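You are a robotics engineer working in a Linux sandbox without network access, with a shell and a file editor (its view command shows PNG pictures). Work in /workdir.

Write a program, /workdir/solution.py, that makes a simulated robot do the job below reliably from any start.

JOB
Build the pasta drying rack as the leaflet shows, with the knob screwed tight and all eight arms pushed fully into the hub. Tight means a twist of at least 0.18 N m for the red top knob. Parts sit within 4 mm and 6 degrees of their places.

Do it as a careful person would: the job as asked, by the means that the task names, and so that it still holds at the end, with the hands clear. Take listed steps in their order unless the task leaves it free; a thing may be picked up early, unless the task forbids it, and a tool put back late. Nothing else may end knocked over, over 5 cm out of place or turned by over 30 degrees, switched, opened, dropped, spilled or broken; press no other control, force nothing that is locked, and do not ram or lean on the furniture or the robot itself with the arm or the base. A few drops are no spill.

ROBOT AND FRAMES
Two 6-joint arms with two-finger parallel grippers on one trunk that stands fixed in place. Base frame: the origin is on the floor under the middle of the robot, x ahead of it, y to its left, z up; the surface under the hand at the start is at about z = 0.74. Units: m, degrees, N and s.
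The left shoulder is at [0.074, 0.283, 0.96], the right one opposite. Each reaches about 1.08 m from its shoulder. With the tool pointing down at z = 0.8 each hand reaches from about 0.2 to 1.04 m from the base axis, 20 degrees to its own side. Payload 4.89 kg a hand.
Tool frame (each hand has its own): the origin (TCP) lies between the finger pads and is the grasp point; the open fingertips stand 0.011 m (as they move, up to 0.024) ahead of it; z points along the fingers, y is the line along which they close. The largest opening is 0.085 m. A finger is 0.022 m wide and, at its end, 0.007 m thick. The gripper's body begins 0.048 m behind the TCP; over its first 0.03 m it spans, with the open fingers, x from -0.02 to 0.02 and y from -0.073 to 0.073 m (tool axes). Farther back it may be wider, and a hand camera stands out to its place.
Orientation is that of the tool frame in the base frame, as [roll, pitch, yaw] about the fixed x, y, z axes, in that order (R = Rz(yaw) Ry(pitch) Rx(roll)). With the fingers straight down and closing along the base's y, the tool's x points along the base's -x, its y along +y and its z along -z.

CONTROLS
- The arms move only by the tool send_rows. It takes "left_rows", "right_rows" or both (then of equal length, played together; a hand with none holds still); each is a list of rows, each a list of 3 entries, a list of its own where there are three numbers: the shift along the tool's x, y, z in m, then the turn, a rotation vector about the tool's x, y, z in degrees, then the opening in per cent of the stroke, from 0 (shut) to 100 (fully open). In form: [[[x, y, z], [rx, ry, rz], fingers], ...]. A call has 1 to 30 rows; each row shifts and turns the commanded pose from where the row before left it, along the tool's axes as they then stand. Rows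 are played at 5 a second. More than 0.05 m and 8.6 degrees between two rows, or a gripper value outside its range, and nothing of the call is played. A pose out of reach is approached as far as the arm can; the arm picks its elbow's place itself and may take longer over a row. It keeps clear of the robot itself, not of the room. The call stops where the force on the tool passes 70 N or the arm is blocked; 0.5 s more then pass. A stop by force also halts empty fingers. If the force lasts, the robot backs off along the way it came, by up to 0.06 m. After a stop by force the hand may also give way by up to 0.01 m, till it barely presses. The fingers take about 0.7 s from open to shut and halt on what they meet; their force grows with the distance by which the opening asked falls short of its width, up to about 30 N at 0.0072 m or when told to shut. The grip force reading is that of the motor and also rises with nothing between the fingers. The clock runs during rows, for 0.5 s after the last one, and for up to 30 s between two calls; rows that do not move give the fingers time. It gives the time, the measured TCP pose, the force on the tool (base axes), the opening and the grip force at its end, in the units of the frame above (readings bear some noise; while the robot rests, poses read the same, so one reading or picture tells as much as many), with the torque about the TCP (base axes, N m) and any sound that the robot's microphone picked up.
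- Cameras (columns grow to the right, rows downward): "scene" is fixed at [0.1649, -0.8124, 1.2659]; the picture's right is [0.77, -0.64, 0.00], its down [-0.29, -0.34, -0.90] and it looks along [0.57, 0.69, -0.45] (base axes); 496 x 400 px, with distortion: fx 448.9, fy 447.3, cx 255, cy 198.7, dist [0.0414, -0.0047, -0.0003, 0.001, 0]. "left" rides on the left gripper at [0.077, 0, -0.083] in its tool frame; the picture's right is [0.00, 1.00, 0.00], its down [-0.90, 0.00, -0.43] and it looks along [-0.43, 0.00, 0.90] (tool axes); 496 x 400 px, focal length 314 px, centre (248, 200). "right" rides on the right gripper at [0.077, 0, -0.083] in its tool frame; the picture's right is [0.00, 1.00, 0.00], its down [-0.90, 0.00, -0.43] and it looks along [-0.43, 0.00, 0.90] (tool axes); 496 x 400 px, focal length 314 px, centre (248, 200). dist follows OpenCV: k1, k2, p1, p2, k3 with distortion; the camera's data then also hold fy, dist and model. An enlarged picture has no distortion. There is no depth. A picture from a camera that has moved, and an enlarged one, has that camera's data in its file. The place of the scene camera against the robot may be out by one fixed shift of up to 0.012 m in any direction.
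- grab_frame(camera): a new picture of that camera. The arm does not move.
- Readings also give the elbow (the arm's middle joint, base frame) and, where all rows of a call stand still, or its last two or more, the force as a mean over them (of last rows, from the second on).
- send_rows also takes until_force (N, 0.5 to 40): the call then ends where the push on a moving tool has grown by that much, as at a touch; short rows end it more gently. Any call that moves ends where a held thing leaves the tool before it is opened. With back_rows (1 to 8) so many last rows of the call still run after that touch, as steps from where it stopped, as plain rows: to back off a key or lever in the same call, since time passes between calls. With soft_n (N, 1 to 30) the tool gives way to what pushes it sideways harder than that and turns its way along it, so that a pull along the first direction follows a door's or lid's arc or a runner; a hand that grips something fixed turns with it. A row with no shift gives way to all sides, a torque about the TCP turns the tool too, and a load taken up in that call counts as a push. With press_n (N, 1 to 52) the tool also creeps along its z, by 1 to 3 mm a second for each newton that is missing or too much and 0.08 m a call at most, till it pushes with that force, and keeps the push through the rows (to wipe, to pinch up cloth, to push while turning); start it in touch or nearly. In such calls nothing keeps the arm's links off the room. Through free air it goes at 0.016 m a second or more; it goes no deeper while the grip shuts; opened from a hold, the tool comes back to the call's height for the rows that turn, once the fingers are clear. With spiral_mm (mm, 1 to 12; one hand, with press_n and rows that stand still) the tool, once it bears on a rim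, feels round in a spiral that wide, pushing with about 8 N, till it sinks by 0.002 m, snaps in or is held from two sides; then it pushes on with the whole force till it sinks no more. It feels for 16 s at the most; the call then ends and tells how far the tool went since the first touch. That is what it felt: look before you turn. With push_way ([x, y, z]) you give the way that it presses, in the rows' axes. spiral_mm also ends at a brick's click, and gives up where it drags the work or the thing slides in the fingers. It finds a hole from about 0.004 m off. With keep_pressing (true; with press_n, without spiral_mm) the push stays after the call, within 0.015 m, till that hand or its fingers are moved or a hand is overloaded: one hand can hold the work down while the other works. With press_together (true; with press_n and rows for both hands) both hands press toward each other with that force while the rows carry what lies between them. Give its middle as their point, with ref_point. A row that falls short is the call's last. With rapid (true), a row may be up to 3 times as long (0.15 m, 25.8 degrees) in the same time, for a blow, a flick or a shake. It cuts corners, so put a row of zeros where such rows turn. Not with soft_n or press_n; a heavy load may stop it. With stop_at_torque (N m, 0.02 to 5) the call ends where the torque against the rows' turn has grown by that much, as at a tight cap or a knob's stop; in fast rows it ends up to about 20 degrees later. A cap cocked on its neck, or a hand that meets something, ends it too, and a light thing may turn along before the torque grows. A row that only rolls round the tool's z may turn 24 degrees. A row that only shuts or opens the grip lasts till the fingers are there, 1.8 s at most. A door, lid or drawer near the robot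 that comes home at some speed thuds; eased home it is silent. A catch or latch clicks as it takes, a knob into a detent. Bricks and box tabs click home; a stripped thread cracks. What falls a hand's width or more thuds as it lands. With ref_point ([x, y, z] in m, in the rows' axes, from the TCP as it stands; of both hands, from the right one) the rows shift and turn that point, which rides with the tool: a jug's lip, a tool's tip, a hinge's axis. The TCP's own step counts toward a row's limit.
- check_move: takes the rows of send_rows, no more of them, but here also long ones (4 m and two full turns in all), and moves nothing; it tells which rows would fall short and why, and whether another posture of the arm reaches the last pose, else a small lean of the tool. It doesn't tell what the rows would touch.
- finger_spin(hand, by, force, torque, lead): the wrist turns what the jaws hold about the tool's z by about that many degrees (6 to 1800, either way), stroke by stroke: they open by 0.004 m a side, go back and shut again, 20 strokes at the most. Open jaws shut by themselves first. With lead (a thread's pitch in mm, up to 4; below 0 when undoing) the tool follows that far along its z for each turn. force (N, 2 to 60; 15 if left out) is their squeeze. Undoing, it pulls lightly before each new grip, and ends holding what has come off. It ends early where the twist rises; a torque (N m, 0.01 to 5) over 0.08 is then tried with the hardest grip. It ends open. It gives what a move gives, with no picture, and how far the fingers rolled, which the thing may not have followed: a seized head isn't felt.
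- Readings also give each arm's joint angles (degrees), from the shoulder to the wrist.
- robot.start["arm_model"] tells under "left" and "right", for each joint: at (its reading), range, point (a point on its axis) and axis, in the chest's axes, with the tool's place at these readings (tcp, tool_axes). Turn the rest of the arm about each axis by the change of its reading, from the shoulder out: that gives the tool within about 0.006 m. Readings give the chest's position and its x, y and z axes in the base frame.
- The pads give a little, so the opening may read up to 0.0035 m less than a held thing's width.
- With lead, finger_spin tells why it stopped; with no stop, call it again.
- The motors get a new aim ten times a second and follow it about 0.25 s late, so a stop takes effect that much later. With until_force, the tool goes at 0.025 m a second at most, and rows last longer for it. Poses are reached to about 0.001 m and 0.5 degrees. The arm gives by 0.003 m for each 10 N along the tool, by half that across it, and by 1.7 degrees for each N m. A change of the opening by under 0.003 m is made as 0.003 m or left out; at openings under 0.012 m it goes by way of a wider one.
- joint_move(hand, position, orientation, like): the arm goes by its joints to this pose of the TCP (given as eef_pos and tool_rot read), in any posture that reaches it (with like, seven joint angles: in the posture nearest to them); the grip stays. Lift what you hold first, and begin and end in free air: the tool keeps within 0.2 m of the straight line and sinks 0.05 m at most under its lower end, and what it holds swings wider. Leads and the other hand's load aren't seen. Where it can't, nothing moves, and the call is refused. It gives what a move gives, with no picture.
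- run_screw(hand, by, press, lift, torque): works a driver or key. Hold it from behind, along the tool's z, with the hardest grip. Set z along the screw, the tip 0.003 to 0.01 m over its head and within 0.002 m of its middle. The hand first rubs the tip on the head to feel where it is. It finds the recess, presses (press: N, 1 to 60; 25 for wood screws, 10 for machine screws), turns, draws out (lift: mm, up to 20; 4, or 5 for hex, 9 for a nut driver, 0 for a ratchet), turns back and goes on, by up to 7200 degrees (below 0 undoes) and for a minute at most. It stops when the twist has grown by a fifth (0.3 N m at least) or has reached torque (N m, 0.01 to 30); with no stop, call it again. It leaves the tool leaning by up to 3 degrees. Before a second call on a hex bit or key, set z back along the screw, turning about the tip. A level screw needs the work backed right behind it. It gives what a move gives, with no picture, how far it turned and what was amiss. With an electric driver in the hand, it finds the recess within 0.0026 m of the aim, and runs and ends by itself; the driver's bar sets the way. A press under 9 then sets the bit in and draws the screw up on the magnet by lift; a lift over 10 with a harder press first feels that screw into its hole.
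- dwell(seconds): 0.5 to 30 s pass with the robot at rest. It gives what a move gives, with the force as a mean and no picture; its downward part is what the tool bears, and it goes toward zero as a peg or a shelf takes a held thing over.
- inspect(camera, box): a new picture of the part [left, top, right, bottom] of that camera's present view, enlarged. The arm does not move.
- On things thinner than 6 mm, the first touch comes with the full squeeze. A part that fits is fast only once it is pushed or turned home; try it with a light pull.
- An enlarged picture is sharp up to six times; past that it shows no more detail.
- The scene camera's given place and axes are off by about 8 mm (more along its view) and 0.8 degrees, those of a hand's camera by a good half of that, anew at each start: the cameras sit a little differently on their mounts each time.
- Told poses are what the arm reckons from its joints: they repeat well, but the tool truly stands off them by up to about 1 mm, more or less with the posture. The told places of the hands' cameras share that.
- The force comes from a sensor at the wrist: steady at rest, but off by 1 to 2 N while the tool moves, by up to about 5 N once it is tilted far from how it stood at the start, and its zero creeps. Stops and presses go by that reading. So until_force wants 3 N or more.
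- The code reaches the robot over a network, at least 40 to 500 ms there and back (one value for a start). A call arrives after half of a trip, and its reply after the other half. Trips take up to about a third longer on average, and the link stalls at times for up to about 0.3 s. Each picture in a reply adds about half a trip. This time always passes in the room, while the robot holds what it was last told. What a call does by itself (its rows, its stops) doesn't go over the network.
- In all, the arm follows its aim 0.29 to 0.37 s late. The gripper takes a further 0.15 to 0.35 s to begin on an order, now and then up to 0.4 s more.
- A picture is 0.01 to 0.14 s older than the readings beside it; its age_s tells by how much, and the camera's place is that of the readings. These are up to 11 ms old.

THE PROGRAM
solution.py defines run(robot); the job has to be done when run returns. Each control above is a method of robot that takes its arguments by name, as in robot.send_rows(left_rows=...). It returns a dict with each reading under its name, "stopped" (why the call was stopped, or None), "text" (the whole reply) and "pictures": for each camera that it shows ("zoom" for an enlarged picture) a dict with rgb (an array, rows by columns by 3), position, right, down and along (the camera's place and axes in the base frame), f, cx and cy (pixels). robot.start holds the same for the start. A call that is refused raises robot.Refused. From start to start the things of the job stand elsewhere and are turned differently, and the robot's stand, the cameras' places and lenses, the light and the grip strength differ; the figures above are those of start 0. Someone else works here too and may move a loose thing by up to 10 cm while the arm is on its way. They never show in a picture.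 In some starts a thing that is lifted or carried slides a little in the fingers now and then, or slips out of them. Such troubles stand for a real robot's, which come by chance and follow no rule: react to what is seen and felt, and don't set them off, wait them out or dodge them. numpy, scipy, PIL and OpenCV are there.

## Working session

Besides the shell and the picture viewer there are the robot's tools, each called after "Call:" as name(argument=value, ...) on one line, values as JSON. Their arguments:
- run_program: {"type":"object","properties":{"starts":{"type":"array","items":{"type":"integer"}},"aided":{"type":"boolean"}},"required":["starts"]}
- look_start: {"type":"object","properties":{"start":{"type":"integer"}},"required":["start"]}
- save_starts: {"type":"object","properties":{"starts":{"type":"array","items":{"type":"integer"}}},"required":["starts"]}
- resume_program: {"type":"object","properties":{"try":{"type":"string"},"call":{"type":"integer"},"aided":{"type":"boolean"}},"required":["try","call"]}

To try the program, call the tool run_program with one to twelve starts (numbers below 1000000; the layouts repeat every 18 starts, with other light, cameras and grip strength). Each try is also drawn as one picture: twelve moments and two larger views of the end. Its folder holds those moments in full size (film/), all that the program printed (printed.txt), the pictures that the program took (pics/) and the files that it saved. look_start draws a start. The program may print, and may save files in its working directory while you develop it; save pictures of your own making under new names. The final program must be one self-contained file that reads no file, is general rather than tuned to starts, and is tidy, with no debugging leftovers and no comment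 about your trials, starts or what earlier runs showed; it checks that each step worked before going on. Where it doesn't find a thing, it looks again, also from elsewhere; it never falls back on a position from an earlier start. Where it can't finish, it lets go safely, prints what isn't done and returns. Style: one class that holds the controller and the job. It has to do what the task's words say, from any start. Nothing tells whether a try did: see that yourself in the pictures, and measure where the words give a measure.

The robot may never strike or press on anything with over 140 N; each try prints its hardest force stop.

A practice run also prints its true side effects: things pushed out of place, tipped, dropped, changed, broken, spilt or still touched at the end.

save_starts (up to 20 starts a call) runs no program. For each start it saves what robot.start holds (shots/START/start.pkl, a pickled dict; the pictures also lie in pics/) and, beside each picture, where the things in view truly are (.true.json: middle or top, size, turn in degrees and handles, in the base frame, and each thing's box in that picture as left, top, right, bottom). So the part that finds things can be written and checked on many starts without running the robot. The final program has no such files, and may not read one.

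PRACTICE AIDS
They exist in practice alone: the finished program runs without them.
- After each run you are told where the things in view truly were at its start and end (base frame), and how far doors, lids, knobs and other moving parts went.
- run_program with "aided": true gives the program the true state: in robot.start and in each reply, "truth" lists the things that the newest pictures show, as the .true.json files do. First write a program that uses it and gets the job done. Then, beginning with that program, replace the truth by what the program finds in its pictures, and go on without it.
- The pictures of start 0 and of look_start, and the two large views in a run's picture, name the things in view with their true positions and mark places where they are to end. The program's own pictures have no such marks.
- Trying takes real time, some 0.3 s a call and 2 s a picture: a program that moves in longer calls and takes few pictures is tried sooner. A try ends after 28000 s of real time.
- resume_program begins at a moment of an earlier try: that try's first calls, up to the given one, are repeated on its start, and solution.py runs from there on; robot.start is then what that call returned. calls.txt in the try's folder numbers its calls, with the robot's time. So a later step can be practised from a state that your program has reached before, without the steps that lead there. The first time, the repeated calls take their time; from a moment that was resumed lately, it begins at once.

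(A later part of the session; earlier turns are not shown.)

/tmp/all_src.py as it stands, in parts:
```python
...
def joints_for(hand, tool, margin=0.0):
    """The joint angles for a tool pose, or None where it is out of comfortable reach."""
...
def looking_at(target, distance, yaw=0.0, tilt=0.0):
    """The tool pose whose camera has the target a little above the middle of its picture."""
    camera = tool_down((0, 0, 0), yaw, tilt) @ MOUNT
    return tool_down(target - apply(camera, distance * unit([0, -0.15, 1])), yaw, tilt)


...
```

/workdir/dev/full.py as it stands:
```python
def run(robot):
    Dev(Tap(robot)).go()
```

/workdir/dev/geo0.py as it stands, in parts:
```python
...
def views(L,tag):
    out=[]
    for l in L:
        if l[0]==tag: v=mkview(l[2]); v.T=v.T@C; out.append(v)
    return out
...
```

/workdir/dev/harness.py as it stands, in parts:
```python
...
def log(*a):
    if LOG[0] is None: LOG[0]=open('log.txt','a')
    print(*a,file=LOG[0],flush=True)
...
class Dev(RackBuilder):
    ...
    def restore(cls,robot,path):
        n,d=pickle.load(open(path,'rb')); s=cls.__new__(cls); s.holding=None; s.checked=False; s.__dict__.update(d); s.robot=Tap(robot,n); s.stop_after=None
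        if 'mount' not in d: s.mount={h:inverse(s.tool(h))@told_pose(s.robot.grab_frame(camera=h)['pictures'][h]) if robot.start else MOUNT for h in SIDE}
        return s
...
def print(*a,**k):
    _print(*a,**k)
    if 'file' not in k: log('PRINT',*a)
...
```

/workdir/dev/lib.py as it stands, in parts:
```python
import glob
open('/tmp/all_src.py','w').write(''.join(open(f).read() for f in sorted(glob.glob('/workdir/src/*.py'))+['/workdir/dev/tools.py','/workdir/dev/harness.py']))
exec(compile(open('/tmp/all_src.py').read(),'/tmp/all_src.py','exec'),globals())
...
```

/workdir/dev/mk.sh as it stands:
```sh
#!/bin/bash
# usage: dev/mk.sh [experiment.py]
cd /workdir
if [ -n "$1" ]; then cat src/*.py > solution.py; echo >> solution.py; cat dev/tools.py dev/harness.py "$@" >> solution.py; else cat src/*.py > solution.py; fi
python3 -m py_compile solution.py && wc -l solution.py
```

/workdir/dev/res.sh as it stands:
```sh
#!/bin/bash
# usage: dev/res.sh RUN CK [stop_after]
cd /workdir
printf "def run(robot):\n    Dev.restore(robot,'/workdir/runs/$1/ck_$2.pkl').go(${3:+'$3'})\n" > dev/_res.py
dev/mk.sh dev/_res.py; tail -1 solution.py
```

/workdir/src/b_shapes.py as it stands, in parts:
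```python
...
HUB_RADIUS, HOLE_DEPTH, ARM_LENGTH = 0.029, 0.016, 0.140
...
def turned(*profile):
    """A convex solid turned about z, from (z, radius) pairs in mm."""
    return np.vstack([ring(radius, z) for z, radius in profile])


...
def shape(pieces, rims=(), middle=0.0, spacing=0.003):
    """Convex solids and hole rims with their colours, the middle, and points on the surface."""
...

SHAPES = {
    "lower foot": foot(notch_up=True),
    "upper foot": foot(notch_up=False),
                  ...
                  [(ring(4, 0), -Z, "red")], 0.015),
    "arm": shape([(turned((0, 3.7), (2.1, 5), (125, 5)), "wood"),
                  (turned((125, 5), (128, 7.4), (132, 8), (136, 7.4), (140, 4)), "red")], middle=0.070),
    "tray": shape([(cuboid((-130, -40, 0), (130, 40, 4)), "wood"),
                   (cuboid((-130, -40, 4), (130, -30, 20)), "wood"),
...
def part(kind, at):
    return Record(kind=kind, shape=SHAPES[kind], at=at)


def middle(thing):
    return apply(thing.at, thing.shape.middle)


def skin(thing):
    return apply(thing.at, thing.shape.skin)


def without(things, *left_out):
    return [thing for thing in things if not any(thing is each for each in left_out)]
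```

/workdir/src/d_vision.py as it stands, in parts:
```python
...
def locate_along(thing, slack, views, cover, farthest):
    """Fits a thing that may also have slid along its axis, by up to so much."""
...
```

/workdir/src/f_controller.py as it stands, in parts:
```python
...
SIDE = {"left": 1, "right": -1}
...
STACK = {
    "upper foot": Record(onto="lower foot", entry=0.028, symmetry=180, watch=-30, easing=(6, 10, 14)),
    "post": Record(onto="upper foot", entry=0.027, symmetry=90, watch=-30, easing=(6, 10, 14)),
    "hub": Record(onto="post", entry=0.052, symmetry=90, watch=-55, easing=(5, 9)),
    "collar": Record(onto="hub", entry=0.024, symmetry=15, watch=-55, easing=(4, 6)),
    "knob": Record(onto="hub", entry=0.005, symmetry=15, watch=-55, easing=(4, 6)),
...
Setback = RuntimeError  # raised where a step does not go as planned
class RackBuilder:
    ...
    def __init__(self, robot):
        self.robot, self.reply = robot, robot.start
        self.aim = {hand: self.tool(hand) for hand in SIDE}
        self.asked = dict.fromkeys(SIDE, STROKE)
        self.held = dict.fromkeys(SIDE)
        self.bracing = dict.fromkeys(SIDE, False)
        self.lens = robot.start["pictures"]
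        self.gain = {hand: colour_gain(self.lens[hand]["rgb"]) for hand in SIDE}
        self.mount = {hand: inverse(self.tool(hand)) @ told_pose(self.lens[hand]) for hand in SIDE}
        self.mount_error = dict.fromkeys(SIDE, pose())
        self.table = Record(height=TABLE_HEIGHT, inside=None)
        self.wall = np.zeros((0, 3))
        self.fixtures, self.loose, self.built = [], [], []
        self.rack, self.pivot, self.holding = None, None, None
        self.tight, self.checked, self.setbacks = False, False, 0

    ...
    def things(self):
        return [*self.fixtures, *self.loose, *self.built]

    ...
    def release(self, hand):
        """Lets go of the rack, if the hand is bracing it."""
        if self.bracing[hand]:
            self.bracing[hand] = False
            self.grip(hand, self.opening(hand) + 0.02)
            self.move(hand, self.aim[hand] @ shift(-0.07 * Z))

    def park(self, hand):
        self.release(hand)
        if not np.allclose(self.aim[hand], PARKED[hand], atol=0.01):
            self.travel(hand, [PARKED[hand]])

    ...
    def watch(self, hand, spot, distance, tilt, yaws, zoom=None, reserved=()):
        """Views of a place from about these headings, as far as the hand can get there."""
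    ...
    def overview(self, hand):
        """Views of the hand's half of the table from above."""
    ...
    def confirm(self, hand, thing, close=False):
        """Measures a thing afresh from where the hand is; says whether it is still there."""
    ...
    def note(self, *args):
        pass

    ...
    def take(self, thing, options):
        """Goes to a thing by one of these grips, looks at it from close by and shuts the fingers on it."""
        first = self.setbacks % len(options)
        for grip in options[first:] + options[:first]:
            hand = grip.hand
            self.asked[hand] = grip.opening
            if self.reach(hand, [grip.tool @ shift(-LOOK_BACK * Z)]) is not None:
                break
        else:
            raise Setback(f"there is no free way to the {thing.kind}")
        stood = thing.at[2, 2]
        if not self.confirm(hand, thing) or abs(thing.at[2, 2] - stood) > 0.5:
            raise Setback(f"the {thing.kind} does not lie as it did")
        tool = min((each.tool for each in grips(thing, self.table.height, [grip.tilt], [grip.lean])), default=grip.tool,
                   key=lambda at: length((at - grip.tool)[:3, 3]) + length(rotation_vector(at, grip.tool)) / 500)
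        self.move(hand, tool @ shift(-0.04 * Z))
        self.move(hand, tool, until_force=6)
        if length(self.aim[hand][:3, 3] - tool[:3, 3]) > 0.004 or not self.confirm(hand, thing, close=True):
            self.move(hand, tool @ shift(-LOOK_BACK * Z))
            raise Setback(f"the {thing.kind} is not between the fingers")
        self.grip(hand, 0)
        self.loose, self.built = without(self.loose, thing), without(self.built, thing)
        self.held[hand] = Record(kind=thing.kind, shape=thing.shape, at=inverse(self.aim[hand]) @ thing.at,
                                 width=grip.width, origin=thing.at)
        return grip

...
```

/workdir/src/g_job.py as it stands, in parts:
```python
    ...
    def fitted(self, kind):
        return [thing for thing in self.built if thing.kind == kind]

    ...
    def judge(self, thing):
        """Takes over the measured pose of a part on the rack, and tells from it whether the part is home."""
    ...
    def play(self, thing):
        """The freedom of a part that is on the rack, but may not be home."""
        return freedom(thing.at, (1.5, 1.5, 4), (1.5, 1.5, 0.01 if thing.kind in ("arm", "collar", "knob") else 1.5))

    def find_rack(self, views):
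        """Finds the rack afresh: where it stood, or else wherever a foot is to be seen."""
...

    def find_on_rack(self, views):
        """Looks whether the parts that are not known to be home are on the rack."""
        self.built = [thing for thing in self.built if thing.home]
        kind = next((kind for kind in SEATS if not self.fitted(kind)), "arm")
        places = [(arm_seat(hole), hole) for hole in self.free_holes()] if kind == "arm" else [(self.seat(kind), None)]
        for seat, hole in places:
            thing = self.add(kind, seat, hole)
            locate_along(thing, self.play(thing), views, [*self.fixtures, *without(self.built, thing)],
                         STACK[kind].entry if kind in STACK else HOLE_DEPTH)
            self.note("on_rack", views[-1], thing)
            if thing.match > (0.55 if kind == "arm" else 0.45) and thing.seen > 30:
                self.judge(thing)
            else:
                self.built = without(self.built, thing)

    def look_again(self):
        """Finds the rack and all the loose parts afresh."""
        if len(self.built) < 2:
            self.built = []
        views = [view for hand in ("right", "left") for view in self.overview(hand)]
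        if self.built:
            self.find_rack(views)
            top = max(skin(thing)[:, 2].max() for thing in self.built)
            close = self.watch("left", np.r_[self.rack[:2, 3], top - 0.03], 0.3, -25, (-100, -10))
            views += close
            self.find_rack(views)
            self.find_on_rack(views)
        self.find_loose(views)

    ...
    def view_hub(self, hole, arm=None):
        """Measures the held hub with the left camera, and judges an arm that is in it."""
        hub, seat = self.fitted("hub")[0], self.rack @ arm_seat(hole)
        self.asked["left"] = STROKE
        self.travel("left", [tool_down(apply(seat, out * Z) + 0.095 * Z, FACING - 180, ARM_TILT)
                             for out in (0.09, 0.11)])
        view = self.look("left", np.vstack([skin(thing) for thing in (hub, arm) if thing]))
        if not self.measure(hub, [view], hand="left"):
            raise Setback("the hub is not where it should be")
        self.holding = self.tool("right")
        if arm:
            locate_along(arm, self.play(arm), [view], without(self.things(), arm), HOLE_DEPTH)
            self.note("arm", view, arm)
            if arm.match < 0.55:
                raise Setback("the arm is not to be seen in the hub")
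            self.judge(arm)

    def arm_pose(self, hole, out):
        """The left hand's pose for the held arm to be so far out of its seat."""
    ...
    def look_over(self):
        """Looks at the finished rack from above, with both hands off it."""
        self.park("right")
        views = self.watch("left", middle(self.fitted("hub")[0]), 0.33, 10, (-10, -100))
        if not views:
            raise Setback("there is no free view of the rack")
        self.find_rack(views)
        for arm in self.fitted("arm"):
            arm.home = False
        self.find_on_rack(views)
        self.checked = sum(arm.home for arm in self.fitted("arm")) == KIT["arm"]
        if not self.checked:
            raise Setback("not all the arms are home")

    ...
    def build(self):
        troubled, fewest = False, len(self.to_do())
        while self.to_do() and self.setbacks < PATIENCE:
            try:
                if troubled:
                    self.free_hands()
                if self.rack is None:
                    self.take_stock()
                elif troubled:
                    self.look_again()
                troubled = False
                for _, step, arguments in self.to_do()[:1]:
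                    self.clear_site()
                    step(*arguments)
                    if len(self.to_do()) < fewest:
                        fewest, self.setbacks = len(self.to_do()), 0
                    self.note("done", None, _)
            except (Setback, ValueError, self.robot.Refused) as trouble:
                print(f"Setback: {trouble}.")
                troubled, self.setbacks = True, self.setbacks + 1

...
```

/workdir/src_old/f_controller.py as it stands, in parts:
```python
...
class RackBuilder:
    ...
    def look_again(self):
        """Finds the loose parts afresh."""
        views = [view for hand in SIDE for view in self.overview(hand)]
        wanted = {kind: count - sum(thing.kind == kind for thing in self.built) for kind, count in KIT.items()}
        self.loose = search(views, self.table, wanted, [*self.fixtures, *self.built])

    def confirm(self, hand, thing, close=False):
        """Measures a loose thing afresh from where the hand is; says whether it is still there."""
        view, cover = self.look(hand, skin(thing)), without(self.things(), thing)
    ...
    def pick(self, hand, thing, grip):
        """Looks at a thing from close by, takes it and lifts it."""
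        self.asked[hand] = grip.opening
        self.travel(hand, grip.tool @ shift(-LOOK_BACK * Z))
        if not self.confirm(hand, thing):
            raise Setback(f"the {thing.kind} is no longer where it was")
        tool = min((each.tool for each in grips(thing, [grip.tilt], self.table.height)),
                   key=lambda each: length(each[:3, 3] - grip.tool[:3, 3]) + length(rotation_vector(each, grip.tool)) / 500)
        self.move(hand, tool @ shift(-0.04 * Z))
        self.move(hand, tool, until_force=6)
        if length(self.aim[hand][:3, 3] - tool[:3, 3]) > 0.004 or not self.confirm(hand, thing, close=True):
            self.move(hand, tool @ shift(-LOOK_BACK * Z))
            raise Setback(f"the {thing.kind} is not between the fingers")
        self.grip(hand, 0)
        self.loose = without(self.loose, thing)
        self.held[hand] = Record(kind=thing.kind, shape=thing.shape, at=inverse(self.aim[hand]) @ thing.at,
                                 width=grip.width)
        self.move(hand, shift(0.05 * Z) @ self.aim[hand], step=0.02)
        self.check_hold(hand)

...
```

```bash
cd /workdir && python3 - <<'E'
import re
def sub(path, a, b, n=1):
    s=open(path).read(); assert s.count(a)>=1, (path,a); open(path,'w').write(s.replace(a,b) if n==0 else s.replace(a,b,n))
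sub('src/b_shapes.py','''SHAPES = {
    "lower foot"''','''BALL = (turned((125, 5), (128, 7.4), (132, 8), (136, 7.4), (140, 4)), "red")
SHAPES = {
    "lower foot"''')
sub('src/b_shapes.py','''    "arm": shape([(turned((0, 3.7), (2.1, 5), (125, 5)), "wood"),
                  (turned((125, 5), (128, 7.4), (132, 8), (136, 7.4), (140, 4)), "red")], middle=0.070),
''','''    "arm": shape([(turned((0, 3.7), (2.1, 5), (125, 5)), "wood"), BALL], middle=0.070),
    "ball": shape([BALL], middle=0.132),
''')
sub('src/g_job.py','''    def find_on_rack(self, views):''','''    def see_seated(self, thing, views):
        """Judges a part that should be on the rack, an arm by its ball; says whether it is there."""
        mark = part("ball" if thing.kind == "arm" else thing.kind, thing.at)
        locate_along(mark, self.play(thing), views, [*self.fixtures, *without(self.built, thing)],
                     STACK[thing.kind].entry if thing.kind in STACK else HOLE_DEPTH)
        self.note("seated", views[-1], mark)
        if mark.match < (0.55 if thing.kind == "arm" else 0.45) or mark.seen < 20:
            return False
        thing.at = mark.at
        self.judge(thing)
        return True

    def find_on_rack(self, views):''')
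sub('src/g_job.py','''            locate_along(thing, self.play(thing), views, [*self.fixtures, *without(self.built, thing)],
                         STACK[kind].entry if kind in STACK else HOLE_DEPTH)
            self.note("on_rack", views[-1], thing)
            if thing.match > (0.55 if kind == "arm" else 0.45) and thing.seen > 30:
                self.judge(thing)
            else:
                self.built = without(self.built, thing)
''','''            if not self.see_seated(thing, views):
                self.built = without(self.built, thing)
''')
sub('src/g_job.py','''        if arm:
            locate_along(arm, self.play(arm), [view], without(self.things(), arm), HOLE_DEPTH)
            self.note("arm", view, arm)
            if arm.match < 0.55:
                raise Setback("the arm is not to be seen in the hub")
            self.judge(arm)
''','''        if arm and not self.see_seated(arm, [view]):
            raise Setback("the arm is not to be seen in the hub")
''')
# replanning without a new survey
sub('src/f_controller.py','''        if not self.confirm(hand, thing) or abs(thing.at[2, 2] - stood) > 0.5:
            raise Setback(f"the {thing.kind} does not lie as it did")
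''','''        if not self.confirm(hand, thing):
            raise Setback(f"the {thing.kind} is not where it was")
        if abs(thing.at[2, 2] - stood) > 0.5:
            self.informed = True
            raise Setback(f"the {thing.kind} lies otherwise than it seemed from afar")
''')
sub('src/f_controller.py','''self.tight, self.checked, self.setbacks = False, False, 0''','''self.tight, self.checked, self.informed, self.setbacks = False, False, False, 0''')
sub('src/g_job.py','''                elif troubled:
                    self.look_again()
                troubled = False
''','''                elif troubled and not self.informed:
                    self.look_again()
                troubled = self.informed = False
''')
sub('dev/harness.py','s.holding=None; s.checked=False;','s.holding=None; s.checked=False; s.informed=False;')
E
cat dev/tools.py; dev/res.sh 024_start40 258
```

```text
# ---- development helpers (never part of the final program)
import pickle
NAMES={'lower rack foot':'lower foot','upper rack foot':'upper foot','turned rack post':'post','red rack hub':'hub','wooden collar':'collar','drying arm':'arm','red top knob':'knob'}
def from_truth(truth):
    out=[]
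    for t in truth:
        k=NAMES.get(t['name'])
        if not k: continue
        c=np.array(t['centre'],float); y=t['yaw']
        if k=='upper foot': R=turn(Z,y+90); m=0.014
        elif k=='post': R=turn(Z,y)@turn(Y,90); m=0.1126
        elif k=='arm': R=turn(Z,y)@turn(Y,90); m=0.07
        else: R=turn(Z,y); m=SHAPES[k].middle[2]
        out.append(part(k,shift(c)@R@shift(0,0,-m)))
    return out
def overlay(view,things,k=2,cover=(),hand=False):
    im=cv2.resize(view.rgb.clip(0,255).astype(np.uint8),None,fx=k,fy=k,interpolation=cv2.INTER_CUBIC)
    for t in things:
        P,N,red=outline(t,view,[o for o in list(things)+list(cover) if o is not t])
        for u in project(view,apply(t.at,P))*k-.5: cv2.circle(im,(int(round(u[0])),int(round(u[1]))),1,(0,255,255),-1)
    if hand:
        for c in view.cover:
            for s in c.shape.solids[:6]:
                h=cv2.convexHull((project(view,apply(c.at,s.corners))*k).astype(np.int32)); cv2.polylines(im,[h],True,(255,255,0),1)
    return im
def save(name,im): cv2.imwrite(name,im[...,::-1])
def grid(ims,cols):
    h=max(i.shape[0] for i in ims); w=max(i.shape[1] for i in ims); out=np.zeros((h*-(-len(ims)//cols),w*cols,3),np.uint8)
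    for n,i in enumerate(ims): out[n//cols*h:n//cols*h+i.shape[0],n%cols*w:n%cols*w+i.shape[1]]=i
    return out
def fmt(T): return f"{(T[:3,3]*1000).round(1)} {Rotation.from_matrix(T[:3,:3]).as_rotvec(degrees=True).round(2)}"
np.set_printoptions(suppress=True,linewidth=200)
2005 solution.py
    Dev.restore(robot,'/workdir/runs/024_start40/ck_258.pkl').go()
```

Call:
resume_program(try="024_start40", call=258, aided=true)

```text
start 40: the program ran to its end; ended at 1217 s after 366 calls; force stops 0; side effects: none; picture: runs/030_start40/film.png
truly, at the start (base frame, m): lower rack foot middle [0.804, -0.04, 0.754], turned -156.0 degrees; upper rack foot middle [0.716, -0.256, 0.754], turned 98.0 degrees; turned rack post middle [0.932, -0.026, 0.757], turned 2.0 degrees; red rack hub middle [0.68, -0.42, 0.754], turned -122.0 degrees; wooden collar middle [0.97, -0.365, 0.746], turned -86.0 degrees; drying arm middle [0.716, 0.403, 0.746], turned 138.0 degrees; drying arm middle [0.57, 0.115, 0.746], turned 80.0 degrees; drying arm middle [0.828, 0.1, 0.746], turned -179.0 degrees; drying arm middle [0.78, 0.216, 0.746], turned -80.0 degrees; drying arm middle [0.574, 0.024, 0.746], turned -178.0 degrees; drying arm middle [0.692, 0.119, 0.751], turned -98.0 degrees; drying arm middle [0.559, -0.148, 0.746], turned 47.0 degrees; drying arm middle [0.608, -0.052, 0.746], turned 4.0 degrees; red top knob middle [0.659, -0.558, 0.755], turned -21.0 degrees
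truly, at the end (base frame, m): lower rack foot middle [0.723, -0.179, 0.754], turned -132.0 degrees; upper rack foot middle [0.723, -0.179, 0.754], turned -131.0 degrees; turned rack post middle [0.723, -0.179, 0.881], turned 47.0 degrees; red rack hub middle [0.724, -0.179, 0.982], turned 45.0 degrees; wooden collar middle [0.723, -0.179, 1.002], turned 35.0 degrees; drying arm middle [0.782, -0.12, 0.981], turned 45.0 degrees; drying arm middle [0.783, -0.238, 0.982], turned -45.0 degrees; drying arm middle [0.725, -0.263, 0.981], turned -88.0 degrees; drying arm middle [0.807, -0.178, 0.981], turned 1.0 degrees; drying arm middle [0.64, -0.181, 0.981], turned -178.0 degrees; drying arm middle [0.665, -0.239, 0.981], turned -134.0 degrees; drying arm middle [0.723, -0.096, 0.982], turned 91.0 degrees; drying arm middle [0.664, -0.121, 0.981], turned 135.0 degrees; red top knob middle [0.723, -0.179, 1.023], turned 98.0 degrees
Setback: stopped in row 10 (left hand): the held thing left the tool; the commanded pose is now the measured one.
Setback: there is no free view of the rack.
Setback: there is no free view of the rack.
Setback: there is no free view of the rack.
Setback: there is no free view of the rack.
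Setback: there is no free view of the rack.
Setback: there is no free view of the rack.
Not done: look the rack over.
t 1216.8 calls 624
```

```bash
cd /workdir && grep -E "^  \[|PRINT|FREE" runs/030_start40/log.txt | grep -vE "trim" | cut -c1-190 | head -120
```

```text
  [263] measure right hub:1.00/268 err[ 0.5 -0.2 -0.5]
  [269] measure left hub:0.96/216 err[-0.2  0.3  0.2]
  [271] confirm left arm:1.00/245 err[0.  0.3 0.3]
  [274] confirm left arm:1.00/273 err[0.1 0.4 0.8]
  [278] held left arm:0.80/169 err[-0.7  0.7 -1.2]
  [281] tip left arm:0.43/215 err[-0.3  0.4  0.6] hole:0.40/53 -0.2 [ 0.1 -0.2  1.5] [-0.   0.  -0.3]
  [285] entered  12.8 [-1.   6.5  0.3]
  [286] pushed  -0.3 [-2.3 19.7  3.1]
  [288] held left arm:0.82/153 err[-0.6 -0.4  0.8]
  [288] out  -0.2 [ 0.2  3.1 -0.6]
  [292] measure left hub:0.97/90 err[-1.1  0.6  0. ]
  [292] seated left ball:1.00/50
  [292] judge  arm:0.00/0 err[-1.  -0.5 -1.3] -0.1
  [292] done  push in arm 1
  [299] measure left hub:0.90/215 err[-0.5  0.8  0.1]
  [301] confirm left arm:0.99/242 err[-0.2 -0.   0.1]
  [304] confirm left arm:1.00/266 err[-0.2 -0.2  0.7]
  [308] held left arm:0.79/173 err[-0.3  0.1 -1. ]
  [311] tip left arm:0.38/227 err[0.5 0.3 0.2] hole:0.35/57 0.2 [0.1 0.2 0.9] [-0.2 -0.   0.1]
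  [315] entered  13.6 [0.1 7.7 0.7]
  [316] pushed  -0.6 [-1.7 17.8  0.9]
  [318] held left arm:0.76/157 err[0.1 0.1 0.6]
  [318] out  -0.3 [-0.6  3.9 -1.2]
  [322] measure left hub:0.91/91 err[-0.6  0.   0.1]
  [322] seated left ball:1.00/50
  [322] judge  arm:0.00/0 err[-1.   0.6 -0.7] 0.6
  [322] done  push in arm 2
  [329] measure left hub:0.88/217 err[-0.4  1.   0.5]
  [331] confirm left arm:1.00/242 err[-0.3 -0.1  0.3]
  [334] confirm left arm:0.99/266 err[-0.1 -0.2  0.3]
  [338] held left arm:0.78/166 err[-0.7 -0.9 -1.8]
  [341] tip left arm:0.37/207 err[-0.7  0.4 -0.4] hole:0.67/55 1.1 [0.2 1.1 0.3] [ 0.1  0.  -0.1]
  [345] entered  13.1 [0.4 5.2 0.1]
  [346] pushed  0.1 [-1.1 18.8  1.7]
  [348] held left arm:0.84/146 err[-0.3 -0.5 -1.4]
  [348] out  -1.2 [ 0.3  2.4 -0.5]
  [352] measure left hub:0.83/90 err[-0.5  0.5  0.6]
  [352] seated left ball:1.00/50
  [352] judge  arm:0.00/0 err[-0.   0.1 -1.1] -0.5
  [352] done  push in arm 3
  [359] measure left hub:0.92/209 err[-0.9  0.3  0.4]
  [361] confirm left arm:1.00/242 err[-0.8 -0.1  0.9]
  [364] confirm left arm:1.00/267 err[-0.3 -0.   1. ]
PRINT Setback: stopped in row 10 (left hand): the held thing left the tool; the commanded pose is now the measured one.
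  FREE HANDS
  [381] rack left rack:0.57/816
  [385] rack left rack:0.64/1696
  [385] seated left ball:0.00/74
  [385] seated left ball:0.00/40
  [385] seated left ball:0.00/37
  [385] seated left ball:0.00/93
  [385] seated left ball:0.12/41
  [385] stock right tray:0.69/481 block:0.96/154 arm:0.96/199 arm:1.00/133 arm:0.99/245 arm:0.97/170 arm:1.00/143
  [387] confirm left arm:1.00/240 err[-0.6  0.2 -0.2]
  [390] confirm left arm:1.00/271 err[-0.9  0.6  0.5]
  [400] measure right hub:0.98/247 err[ 0.2 -0.   0. ]
  [406] measure left hub:0.94/196 err[-0.9  0.6  0.5]
  [408] confirm left arm:0.99/246 err[-0.2  0.4  0.4]
  [411] confirm left arm:1.00/270 err[-0.2  0.6  0.5]
  [415] held left arm:0.78/178 err[-1.2 -0.1 -0.4]
  [418] tip left arm:0.37/219 err[ 0.6  0.9 -0.1] hole:0.48/44 0.9 [0.  0.9 0.7] [-0.1 -0.   0.1]
  [422] entered  14.0 [-0.2  8.4  0.6]
  [423] pushed  0.0 [-2.3 19.7  1.4]
  [425] held left arm:0.76/159 err[-0.8  0.2 -0.3]
  [425] out  -0.4 [-0.7  2.9 -1.7]
  [429] measure left hub:0.91/81 err[-0.7  1.   0.4]
  [429] seated left ball:1.00/50
  [429] judge  arm:0.00/0 err[-1.2  0.1 -0.6] 0.1
  [429] done  push in arm 4
  [436] measure left hub:0.89/213 err[-0.8  0.5  0.5]
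  [438] confirm left arm:0.99/242 err[-0.9  0.7 -0.6]
  [441] confirm left arm:1.00/267 err[-0.8  0.8  0.5]
  [445] held left arm:0.79/169 err[-0.6 -1.2 -1.3]
  [449] tip left arm:0.40/210 err[-0.6  0.2 -1.1] hole:0.57/44 1.4 [0.1 1.4 0.4] [-0.5 -0.  -0. ]
  [453] entered  12.7 [-0.2  4.5 -0.2]
  [454] pushed  -0.0 [-1.6 19.4  1.2]
  [456] held left arm:0.82/149 err[-0.7 -0.4 -0.7]
  [456] out  -1.1 [ 0.3  1.7 -0.6]
  [460] measure left hub:0.90/90 err[-0.3  0.5  0.2]
  [460] seated left ball:1.00/50
  [460] judge  arm:0.00/0 err[-0.6 -1.  -1.7] -0.6
  [460] done  push in arm 5
  [467] measure left hub:0.93/214 err[-0.5  0.5  0.1]
  [469] confirm left arm:0.99/240 err[-0.1 -0.1  1.1]
  [472] confirm left arm:1.00/268 err[-0.2  0.1  0.8]
  [476] held left arm:0.80/168 err[-0.1 -1.  -1. ]
  [479] tip left arm:0.40/199 err[-0.7  0.7 -0.7] hole:0.59/49 1.1 [0.  1.1 0.3] [-0.3 -0.   0.7]
  [483] entered  13.7 [-1.5  6.4  0.2]
  [484] pushed  -0.6 [-2.2 18.3  1.4]
  [486] held left arm:0.81/149 err[-0.9 -0.5 -1. ]
  [486] out  -0.8 [-0.6  3.3 -2.1]
  [490] measure left hub:0.93/83 err[-0.3  0.7  0.1]
  [490] seated left ball:1.00/50
  [490] judge  arm:0.00/0 err[-0.4  0.  -0.9] 0.3
  [490] done  push in arm 6
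  [497] measure left hub:0.92/199 err[-1.2  0.8  0. ]
  [499] confirm left arm:0.94/245 err[-0.6 -0.2 -0.4]
  [502] confirm left arm:1.00/269 err[-0.9  0.3  0.6]
  [506] held left arm:0.77/166 err[-0.5  0.  -1. ]
  [509] tip left arm:0.46/200 err[-0.9  0.8  0.6] hole:0.65/51 0.5 [0.1 0.5 1.9] [-0.5 -0.   0.2]
  [513] entered  12.0 [-0.4  5.1  0.4]
  [514] pushed  0.1 [-1.  19.2  1.7]
  [516] held left arm:0.81/151 err[-0.1 -0.4  0.7]
  [516] out  -0.9 [-0.1  3.2 -1.1]
  [520] measure left hub:0.93/84 err[-0.9  0.3  0. ]
  [520] seated left ball:1.00/50
  [520] judge  arm:0.00/0 err[-0.1 -0.  -1.5] -0.3
  [520] done  push in arm 7
  [527] measure left hub:0.89/179 err[-0.6  0.5  0.2]
  [529] confirm left arm:1.00/243 err[-0.4  0.8  0.3]
  [532] confirm left arm:0.99/271 err[-0.3  0.6  0.9]
  [536] held left arm:0.77/167 err[-1.  -1.  -1.2]
  [539] tip left arm:0.45/205 err[-0.4  0.6 -0.8] hole:0.59/44 1.0 [0.2 1.  0.2] [-0.3 -0.   0.3]
  [543] entered  13.8 [-0.9  7.3  1.4]
  [544] pushed  0.3 [-2.1 20.   2.1]
  [546] held left arm:0.80/147 err[-0.6 -0.7 -0.5]
  [546] out  -0.6 [ 1.7  2.9 -1.2]
  [550] measure left hub:0.88/76 err[-0.6  1.   0.1]
  [550] seated left ball:1.00/50
  [550] judge  arm:0.00/0 err[-0.5 -0.2 -1. ] -0.3
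```

```bash
cd /workdir && cat dev/lib.py && cat > /tmp/r.py <<'E'
exec(open('/workdir/dev/lib.py').read())
for hand in SIDE:
  for tilt in (10,0,-10,-25):
    for yaw in (-100,-55,-10,35,80):
        ok=[joints_for(hand,looking_at(np.array([x,y,0.982]),0.3,yaw,tilt)) is not None for x in (0.6,0.69,0.79) for y in (-0.29,-0.13,0.03)]
        print(hand[0],tilt,yaw,''.join('#' if o else '.' for o in ok),end=' | ')
    print()
E
python3 /tmp/r.py; grep -E "^  \[|PRINT|FREE" runs/030_start40/log.txt | grep -vE "trim" | cut -c1-190 | sed -n 121,150p
```

```text
import glob
open('/tmp/all_src.py','w').write(''.join(open(f).read() for f in sorted(glob.glob('/workdir/src/*.py'))+['/workdir/dev/tools.py','/workdir/dev/harness.py']))
exec(compile(open('/tmp/all_src.py').read(),'/tmp/all_src.py','exec'),globals())
def offline(path):
    return Dev.restore(Record(start={},Refused=Exception),path)
import json
def pic(path):
    d=json.load(open(path.replace('.png','.json'))); d['rgb']=cv2.imread(path)[...,::-1]; return d
def view_of(b,path,hand,opening=0.085):
    v=old_view(pic(path),b.gain[hand],b.mount_error[hand],opening); v.hand=hand; return v
def old_view(p,gain,me,opening): return make_view(p,gain,MOUNT,me,opening)
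l 10 -100 ..#...... | l 10 -55 ..#...... | l 10 -10 ..#...... | l 10 35 ..#...... | l 10 80 .##..#... | 
l 0 -100 ..#..#... | l 0 -55 .##..#... | l 0 -10 .##..#... | l 0 35 ..#..#... | l 0 80 ..#..#... | 
l -10 -100 .##..#... | l -10 -55 .##.##..# | l -10 -10 .##.##..# | l -10 35 .##..#... | l -10 80 ..#...... | 
l -25 -100 ###.##..# | l -25 -55 ######.## | l -25 -10 ######.## | l -25 35 .##..#..# | l -25 80 ..#...... | 
r 10 -100 ########. | r 10 -55 #####.... | r 10 -10 #####.... | r 10 35 ##.#..... | r 10 80 #####.... | 
r 0 -100 #####.#.. | r 0 -55 #####.#.. | r 0 -10 #####.#.. | r 0 35 #####.#.. | r 0 80 #####.#.. | 
r -10 -100 ##.##.... | r -10 -55 #####.##. | r -10 -10 ########. | r -10 35 ######### | r -10 80 ########. | 
r -25 -100 ##.#..... | r -25 -55 #####.##. | r -25 -10 ######### | r -25 35 ######### | r -25 80 ######### | 
  [550] done  push in arm 8
PRINT Setback: there is no free view of the rack.
  FREE HANDS
  [563] rack left rack:0.66/1313
  [567] rack left rack:0.70/2824
  [567] stock right tray:0.70/478 block:0.50/139
PRINT Setback: there is no free view of the rack.
  FREE HANDS
  [577] rack left rack:0.69/1211
  [581] rack left rack:0.71/2728
  [581] stock right tray:0.70/479 block:0.91/139
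PRINT Setback: there is no free view of the rack.
  FREE HANDS
  [591] rack left rack:0.63/1433
  [595] rack left rack:0.69/2945
  [595] stock right tray:0.70/480 block:0.51/148
PRINT Setback: there is no free view of the rack.
  FREE HANDS
  [605] rack left rack:0.67/1327
  [609] rack left rack:0.70/2843
  [609] stock right tray:0.70/476 block:0.88/139
PRINT Setback: there is no free view of the rack.
  FREE HANDS
  [619] rack left rack:0.71/1202
  [623] rack left rack:0.71/2718
  [623] stock right tray:0.70/477 block:0.91/139
PRINT Setback: there is no free view of the rack.
  FREE HANDS
PRINT Not done: look the rack over.
PRINT t 1216.8 calls 624
```

```bash
cd /workdir && ls runs/030_start40 | tr '\n' ' ' | cut -c1-2500
```

```text
calls.txt ck_292.pkl ck_322.pkl ck_352.pkl ck_429.pkl ck_460.pkl ck_490.pkl ck_520.pkl ck_550.pkl film film.png log.txt pics printed.txt solution.py v263_3measure.jpg v269_4measure.jpg v271_5confirm.jpg v274_6confirm.jpg v278_7held.jpg v281_8tip.jpg v288_3held.jpg v292_5measure.jpg v292_6seated.jpg v299_9measure.jpg v301_0confirm.jpg v304_1confirm.jpg v308_2held.jpg v311_3tip.jpg v318_8held.jpg v322_0measure.jpg v322_1seated.jpg v329_4measure.jpg v331_5confirm.jpg v334_6confirm.jpg v338_7held.jpg v341_8tip.jpg v348_3held.jpg v352_5measure.jpg v352_6seated.jpg v359_9measure.jpg v361_0confirm.jpg v364_1confirm.jpg v381_2rack.jpg v385_3rack.jpg v385_4seated.jpg v385_5seated.jpg v385_6seated.jpg v385_7seated.jpg v385_8seated.jpg v385_9stock.jpg v387_0confirm.jpg v390_1confirm.jpg v400_2measure.jpg v406_3measure.jpg v408_4confirm.jpg v411_5confirm.jpg v415_6held.jpg v418_7tip.jpg v425_2held.jpg v429_4measure.jpg v429_5seated.jpg v436_8measure.jpg v438_9confirm.jpg v441_0confirm.jpg v445_1held.jpg v449_2tip.jpg v456_7held.jpg v460_0seated.jpg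 v460_9measure.jpg v467_3measure.jpg v469_4confirm.jpg v472_5confirm.jpg v476_6held.jpg v479_7tip.jpg v486_2held.jpg v490_4measure.jpg v490_5seated.jpg v497_8measure.jpg v499_9confirm.jpg v502_0confirm.jpg v506_1held.jpg v509_2tip.jpg v516_7held.jpg v520_0seated.jpg v520_9measure.jpg v527_3measure.jpg v529_4confirm.jpg v532_5confirm.jpg v536_6held.jpg v539_7tip.jpg v546_2held.jpg v550_4measure.jpg v550_5seated.jpg v563_8rack.jpg v567_0stock.jpg v567_9rack.jpg v577_1rack.jpg v581_2rack.jpg v581_3stock.jpg v591_4rack.jpg v595_5rack.jpg v595_6stock.jpg v605_7rack.jpg v609_8rack.jpg v609_9stock.jpg v619_0rack.jpg v623_1rack.jpg v623_2stock.jpg 
```

```bash
cd /workdir && python3 - <<'E'
def sub(path, a, b, n=1):
    s=open(path).read(); assert s.count(a)>=1, (path,a); open(path,'w').write(s.replace(a,b) if n==0 else s.replace(a,b,n))
sub('src/g_job.py','''        views = [view for hand in ("right", "left") for view in self.overview(hand)]
        if self.built:
            self.find_rack(views)
            top = max(skin(thing)[:, 2].max() for thing in self.built)
            close = self.watch("left", np.r_[self.rack[:2, 3], top - 0.03], 0.3, -25, (-100, -10))
            views += close
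            self.find_rack(views)
''','''        views = [view for hand in SIDE for view in self.overview(hand)]
        if self.built:
            self.find_rack(views)
            views += self.view_rack()
            self.find_rack(views)
''')
sub('src/g_job.py','''    def look_again(self):''','''    def view_rack(self):
        """Views of the top of the rack from two sides."""
        top = max(skin(thing)[:, 2].max() for thing in self.built)
        return self.watch("right", np.r_[self.rack[:2, 3], top - 0.03], 0.3, -15, (-10, 80))

    def look_again(self):''')
sub('src/g_job.py','''        self.park("right")
        views = self.watch("left", middle(self.fitted("hub")[0]), 0.33, 10, (-10, -100))
''','''        self.release("right")
        self.park("left")
        views = self.view_rack()
''')
E
cat > dev/sum.py <<'E'
import sys,glob,re,numpy as np
for d in sorted(glob.glob(f'/workdir/runs/{sys.argv[1]}_*'),key=lambda d:int(d.split('start')[1])):
    L=open(d+'/log.txt').read().split('\n')
    f=lambda key:[l for l in L if re.match(r'  \[\d+\] '+key+' ',l)]
    F=lambda l:float(l.split('[')[-1].strip('] ').split()[1])
    print(d.split('_')[1],'entered',[round(float(l.split()[2]),1) for l in f('entered')],'end',[round(F(l)) for l in f('pushed')],'out',[round(float(l.split()[2])) for l in f('out')])
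    print('    judge',' '.join(l.split()[-1] for l in f('judge')),'| lowered',' '.join(l.split()[-1] for l in f('lowered')),'| pressed',len(f('pressed')),'| aside',len([l for l in L if l.startswith('  aside')]))
E
dev/mk.sh dev/full.py
```

```text
2009 solution.py
```

Call:
run_program(starts=[46,47,48,49,50,51], aided=true)

```text
start 46: the program ran to its end; ended at 1697 s after 733 calls; force stops 0; side effects: none; picture: runs/031_start46/film.png
truly, at the start (base frame, m): lower rack foot middle [0.77, 0.05, 0.754], turned -90.0 degrees; upper rack foot middle [0.645, -0.095, 0.754], turned -143.0 degrees; turned rack post middle [0.832, -0.371, 0.757], turned 97.0 degrees; red rack hub middle [0.854, -0.198, 0.754], turned -10.0 degrees; wooden collar middle [0.769, -0.126, 0.746], turned 100.0 degrees; drying arm middle [0.785, 0.511, 0.746], turned 152.0 degrees; drying arm middle [0.725, 0.43, 0.761], turned 180.0 degrees; drying arm middle [0.665, 0.147, 0.746], turned -79.0 degrees; drying arm middle [0.844, 0.103, 0.746], turned -107.0 degrees; drying arm middle [0.592, 0.225, 0.746], turned -113.0 degrees; drying arm middle [0.66, 0.368, 0.757], turned 176.0 degrees; drying arm middle [0.725, 0.27, 0.761], turned 180.0 degrees; drying arm middle [0.725, 0.238, 0.761], turned 180.0 degrees; red top knob middle [0.637, -0.42, 0.755], turned 143.0 degrees
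truly, at the end (base frame, m): lower rack foot middle [0.655, -0.222, 0.754], turned -41.0 degrees; upper rack foot middle [0.655, -0.222, 0.754], turned 139.0 degrees; turned rack post middle [0.655, -0.222, 0.881], turned -133.0 degrees; red rack hub middle [0.655, -0.222, 0.982], turned 135.0 degrees; wooden collar middle [0.655, -0.222, 1.002], turned -83.0 degrees; drying arm middle [0.595, -0.163, 0.981], turned 136.0 degrees; drying arm middle [0.714, -0.162, 0.982], turned 45.0 degrees; drying arm middle [0.571, -0.222, 0.981], turned -180.0 degrees; drying arm middle [0.597, -0.282, 0.981], turned -133.0 degrees; drying arm middle [0.656, -0.305, 0.982], turned -89.0 degrees; drying arm middle [0.738, -0.221, 0.982], turned 1.0 degrees; drying arm middle [0.655, -0.138, 0.982], turned 90.0 degrees; drying arm middle [0.714, -0.28, 0.981], turned -44.0 degrees; red top knob middle [0.655, -0.222, 1.023], turned -93.0 degrees
Setback: the knob lies otherwise than it seemed from afar.
Setback: stopped in row 10 (right hand): the held thing left the tool; the commanded pose is now the measured one.
Setback: stopped in row 13 (left hand): the held thing left the tool; the commanded pose is now the measured one.
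Setback: stopped in row 3 (left hand): the held thing left the tool; the commanded pose is now the measured one.
Setback: no arm can be taken.
Setback: not all the arms are home.
Setback: not all the arms are home.
Setback: not all the arms are home.
Setback: not all the arms are home.
Setback: not all the arms are home.
Setback: no arm is to be seen.
Setback: no arm is to be seen.
Not done: push in arm 8, look the rack over.
t 1697.3 calls 733

start 47: the program ran to its end; ended at 1944 s after 832 calls; force stops 0; side effects: none; picture: runs/031_start47/film.png
truly, at the start (base frame, m): lower rack foot middle [0.688, -0.081, 0.754], turned 81.0 degrees; upper rack foot middle [0.819, -0.311, 0.754], turned -93.0 degrees; turned rack post middle [0.735, -0.447, 0.757], turned -165.0 degrees; red rack hub middle [0.62, -0.325, 0.754], turned 135.0 degrees; wooden collar middle [0.817, -0.135, 0.746], turned 160.0 degrees; drying arm middle [0.695, 0.404, 0.746], turned 54.0 degrees; drying arm middle [0.62, 0.295, 0.746], turned 88.0 degrees; drying arm middle [0.725, 0.298, 0.761], turned 180.0 degrees; drying arm middle [0.826, -0.008, 0.746], turned 65.0 degrees; drying arm middle [0.725, 0.234, 0.761], turned 180.0 degrees; drying arm middle [0.725, 0.202, 0.761], turned 180.0 degrees; drying arm middle [0.814, -0.136, 0.757], turned 147.0 degrees; drying arm middle [0.854, 0.183, 0.746], turned -116.0 degrees; red top knob middle [0.795, -0.217, 0.755], turned -114.0 degrees
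truly, at the end (base frame, m): lower rack foot middle [0.655, -0.18, 0.754], turned 140.0 degrees; upper rack foot middle [0.655, -0.18, 0.754], turned -40.0 degrees; turned rack post middle [0.655, -0.18, 0.881], turned -131.0 degrees; red rack hub middle [0.655, -0.18, 0.982], turned -134.0 degrees; wooden collar middle [0.654, -0.179, 1.002], turned -21.0 degrees; drying arm middle [0.657, -0.263, 0.981], turned -88.0 degrees; drying arm middle [0.648, -0.094, 0.979], turned 96.0 degrees; drying arm middle [0.728, 0.297, 0.761], turned 180.0 degrees; drying arm middle [0.571, -0.18, 0.981], turned 179.0 degrees; drying arm middle [0.715, -0.121, 0.981], turned 44.0 degrees; drying arm middle [0.715, -0.238, 0.981], turned -45.0 degrees; drying arm middle [0.597, -0.24, 0.981], turned -134.0 degrees; drying arm middle [0.738, -0.176, 0.98], turned 3.0 degrees; red top knob middle [0.655, -0.18, 1.023], turned 15.0 degrees
Setback: the arm does not go into the hub.
Setback: stopped in row 9 (left hand): the held thing left the tool; the commanded pose is now the measured one.
Setback: the hub is not where it should be.
Setback: stopped in row 1 (right hand): the held thing left the tool; the commanded pose is now the measured one.
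Setback: the arm does not go into the hub.
Setback: the arm does not go into the hub.
Not done: push in arm 7, push in arm 8, look the rack over.
t 1944.2 calls 832

start 48: the program ran to its end; ended at 1388 s after 679 calls; force stops 0; side effects: none; picture: runs/031_start48/film.png
truly, at the start (base frame, m): lower rack foot middle [0.674, 0.006, 0.754], turned 170.0 degrees; upper rack foot middle [0.854, -0.233, 0.754], turned -53.0 degrees; turned rack post middle [0.887, -0.387, 0.757], turned -49.0 degrees; red rack hub middle [0.657, -0.138, 0.754], turned -4.0 degrees; wooden collar middle [0.614, -0.346, 0.746], turned 153.0 degrees; drying arm middle [0.841, 0.244, 0.746], turned -82.0 degrees; drying arm middle [0.613, 0.435, 0.746], turned -18.0 degrees; drying arm middle [0.725, 0.348, 0.761], turned 180.0 degrees; drying arm middle [0.789, 0.473, 0.746], turned 113.0 degrees; drying arm middle [0.725, 0.284, 0.761], turned 180.0 degrees; drying arm middle [0.602, 0.285, 0.746], turned -103.0 degrees; drying arm middle [0.702, 0.106, 0.746], turned 176.0 degrees; drying arm middle [0.725, 0.188, 0.761], turned 180.0 degrees; red top knob middle [0.594, -0.226, 0.755], turned 61.0 degrees
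truly, at the end (base frame, m): lower rack foot middle [0.71, -0.163, 0.754], turned -177.0 degrees; upper rack foot middle [0.71, -0.163, 0.754], turned 4.0 degrees; turned rack post middle [0.71, -0.163, 0.881], turned -178.0 degrees; red rack hub middle [0.71, -0.163, 0.982], turned 90.0 degrees; wooden collar middle [0.71, -0.163, 1.002], turned -113.0 degrees; drying arm middle [0.652, -0.223, 0.981], turned -134.0 degrees; drying arm middle [0.709, -0.079, 0.981], turned 91.0 degrees; drying arm middle [0.794, -0.162, 0.981], turned 1.0 degrees; drying arm middle [0.768, -0.102, 0.98], turned 47.0 degrees; drying arm middle [0.711, -0.246, 0.981], turned -89.0 degrees; drying arm middle [0.77, -0.221, 0.981], turned -44.0 degrees; drying arm middle [0.649, -0.105, 0.981], turned 137.0 degrees; drying arm middle [0.627, -0.163, 0.981], turned -180.0 degrees; red top knob middle [0.71, -0.163, 1.023], turned 129.0 degrees
Setback: the hub is not between the fingers.
Setback: stopped in row 3 (right hand): the held thing left the tool; the commanded pose is now the measured one.
Setback: stopped in row 6 (left hand): the held thing left the tool; the commanded pose is now the measured one.
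Setback: stopped in row 6 (left hand): the held thing left the tool; the commanded pose is now the measured one.
Setback: not all the arms are home.
Setback: not all the arms are home.
Setback: not all the arms are home.
Setback: not all the arms are home.
Setback: not all the arms are home.
Setback: not all the arms are home.
Not done: push in arm 6, push in arm 7, push in arm 8, look the rack over.
t 1388.1 calls 679

start 49: the program ran to its end; ended at 1388 s after 603 calls; force stops 0; side effects: none; picture: runs/031_start49/film.png
truly, at the start (base frame, m): lower rack foot middle [0.758, 0.107, 0.754], turned 93.0 degrees; upper rack foot middle [0.685, -0.437, 0.754], turned 106.0 degrees; turned rack post middle [0.674, -0.1, 0.757], turned -73.0 degrees; red rack hub middle [0.658, -0.233, 0.754], turned -36.0 degrees; wooden collar middle [0.885, -0.151, 0.746], turned 2.0 degrees; drying arm middle [0.659, 0.526, 0.746], turned 12.0 degrees; drying arm middle [0.725, 0.43, 0.761], turned 180.0 degrees; drying arm middle [0.824, 0.369, 0.746], turned 84.0 degrees; drying arm middle [0.574, 0.232, 0.746], turned -79.0 degrees; drying arm middle [0.82, 0.127, 0.746], turned 85.0 degrees; drying arm middle [0.725, 0.302, 0.761], turned 180.0 degrees; drying arm middle [0.725, 0.27, 0.761], turned 180.0 degrees; drying arm middle [0.695, -0.037, 0.746], turned -2.0 degrees; red top knob middle [0.748, -0.231, 0.755], turned 158.0 degrees
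truly, at the end (base frame, m): lower rack foot middle [0.711, -0.073, 0.754], turned 138.0 degrees; upper rack foot middle [0.711, -0.073, 0.754], turned 137.0 degrees; turned rack post middle [0.711, -0.073, 0.881], turned -134.0 degrees; red rack hub middle [0.712, -0.073, 0.982], turned 45.0 degrees; wooden collar middle [0.712, -0.073, 1.002], turned 97.0 degrees; drying arm middle [0.712, 0.01, 0.982], turned 90.0 degrees; drying arm middle [0.797, -0.074, 0.98], turned 0.0 degrees; drying arm middle [0.771, -0.015, 0.981], turned 44.0 degrees; drying arm middle [0.652, -0.132, 0.981], turned -136.0 degrees; drying arm middle [0.653, -0.013, 0.981], turned 134.0 degrees; drying arm middle [0.77, -0.132, 0.981], turned -45.0 degrees; drying arm middle [0.711, -0.157, 0.981], turned -90.0 degrees; drying arm middle [0.628, -0.073, 0.981], turned 180.0 degrees; red top knob middle [0.711, -0.073, 1.023], turned -89.0 degrees
Setback: the arm is not where it was.
Setback: not all the arms are home.
Setback: not all the arms are home.
Setback: not all the arms are home.
Setback: not all the arms are home.
Setback: not all the arms are home.
Setback: not all the arms are home.
Not done: push in arm 6, push in arm 7, push in arm 8, look the rack over.
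t 1388.2 calls 603

start 50: the program ran to its end; ended at 1147 s after 589 calls; force stops 0; side effects: none; picture: runs/031_start50/film.png
truly, at the start (base frame, m): lower rack foot middle [0.748, -0.009, 0.754], turned -93.0 degrees; upper rack foot middle [0.676, -0.256, 0.754], turned 82.0 degrees; turned rack post middle [0.653, -0.523, 0.757], turned -93.0 degrees; red rack hub middle [0.842, -0.232, 0.754], turned -90.0 degrees; wooden collar middle [0.597, -0.179, 0.746], turned -143.0 degrees; drying arm middle [0.614, 0.289, 0.746], turned -104.0 degrees; drying arm middle [0.749, 0.446, 0.746], turned 56.0 degrees; drying arm middle [0.725, 0.298, 0.761], turned 180.0 degrees; drying arm middle [0.725, 0.266, 0.761], turned 180.0 degrees; drying arm middle [0.864, 0.062, 0.746], turned 57.0 degrees; drying arm middle [0.626, 0.076, 0.746], turned 113.0 degrees; drying arm middle [0.725, 0.17, 0.761], turned 180.0 degrees; drying arm middle [0.629, -0.111, 0.746], turned 88.0 degrees; red top knob middle [0.916, -0.374, 0.755], turned 79.0 degrees
truly, at the end (base frame, m): lower rack foot middle [0.734, -0.103, 0.754], turned -41.0 degrees; upper rack foot middle [0.734, -0.103, 0.754], turned 140.0 degrees; turned rack post middle [0.734, -0.103, 0.881], turned -132.0 degrees; red rack hub middle [0.734, -0.103, 0.982], turned 45.0 degrees; wooden collar middle [0.734, -0.103, 1.002], turned -38.0 degrees; drying arm middle [0.793, -0.043, 0.982], turned 45.0 degrees; drying arm middle [0.734, -0.019, 0.982], turned 90.0 degrees; drying arm middle [0.817, -0.103, 0.982], turned 0.0 degrees; drying arm middle [0.734, -0.186, 0.982], turned -90.0 degrees; drying arm middle [0.675, -0.162, 0.982], turned -135.0 degrees; drying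 arm middle [0.675, -0.043, 0.981], turned 134.0 degrees; drying arm middle [0.65, -0.102, 0.982], turned 180.0 degrees; drying arm middle [0.793, -0.162, 0.981], turned -45.0 degrees; red top knob middle [0.734, -0.103, 1.023], turned -175.0 degrees
Setback: the hub is not between the fingers.
Setback: not all the arms are home.
Setback: not all the arms are home.
Setback: not all the arms are home.
Setback: not all the arms are home.
Setback: not all the arms are home.
Setback: not all the arms are home.
Not done: push in arm 8, look the rack over.
t 1146.7 calls 589

start 51: the program ran to its end; ended at 1767 s after 667 calls; force stops 0; side effects: none; picture: runs/031_start51/film.png
truly, at the start (base frame, m): lower rack foot middle [0.67, -0.05, 0.754], turned -90.0 degrees; upper rack foot middle [0.549, -0.06, 0.754], turned 34.0 degrees; turned rack post middle [0.682, -0.205, 0.757], turned -110.0 degrees; red rack hub middle [0.718, -0.287, 0.754], turned -28.0 degrees; wooden collar middle [0.769, -0.085, 0.746], turned 103.0 degrees; drying arm middle [0.625, 0.362, 0.761], turned 180.0 degrees; drying arm middle [0.625, 0.411, 0.746], turned -166.0 degrees; drying arm middle [0.625, 0.298, 0.761], turned 180.0 degrees; drying arm middle [0.625, 0.266, 0.761], turned 180.0 degrees; drying arm middle [0.625, 0.234, 0.761], turned 180.0 degrees; drying arm middle [0.625, 0.202, 0.761], turned 180.0 degrees; drying arm middle [0.744, 0.062, 0.746], turned -108.0 degrees; drying arm middle [0.503, 0.196, 0.746], turned -81.0 degrees; red top knob middle [0.538, -0.311, 0.755], turned -157.0 degrees; leaflet middle [0.99, -0.143, 0.873], turned -88.0 degrees
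truly, at the end (base frame, m): lower rack foot middle [0.629, -0.137, 0.754], turned -41.0 degrees; upper rack foot middle [0.629, -0.137, 0.754], turned -41.0 degrees; turned rack post middle [0.629, -0.137, 0.881], turned 137.0 degrees; red rack hub middle [0.629, -0.137, 0.982], turned 135.0 degrees; wooden collar middle [0.629, -0.137, 1.002], turned -129.0 degrees; drying arm middle [0.69, -0.079, 0.981], turned 44.0 degrees; drying arm middle [0.63, -0.053, 0.981], turned 90.0 degrees; drying arm middle [0.713, -0.137, 0.982], turned 0.0 degrees; drying arm middle [0.689, -0.196, 0.981], turned -45.0 degrees; drying arm middle [0.629, -0.22, 0.981], turned -90.0 degrees; drying arm middle [0.546, -0.137, 0.982], turned -180.0 degrees; drying arm middle [0.571, -0.077, 0.981], turned 134.0 degrees; drying arm middle [0.57, -0.196, 0.981], turned -135.0 degrees; red top knob middle [0.629, -0.137, 1.023], turned -44.0 degrees
Setback: the post is not where it was.
Setback: the post is not where it was.
Setback: the arm is not between the fingers.
Setback: not all the arms are home.
Setback: not all the arms are home.
Setback: not all the arms are home.
Setback: not all the arms are home.
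Setback: not all the arms are home.
Setback: not all the arms are home.
Not done: push in arm 8, look the rack over.
t 1767.0 calls 667
```

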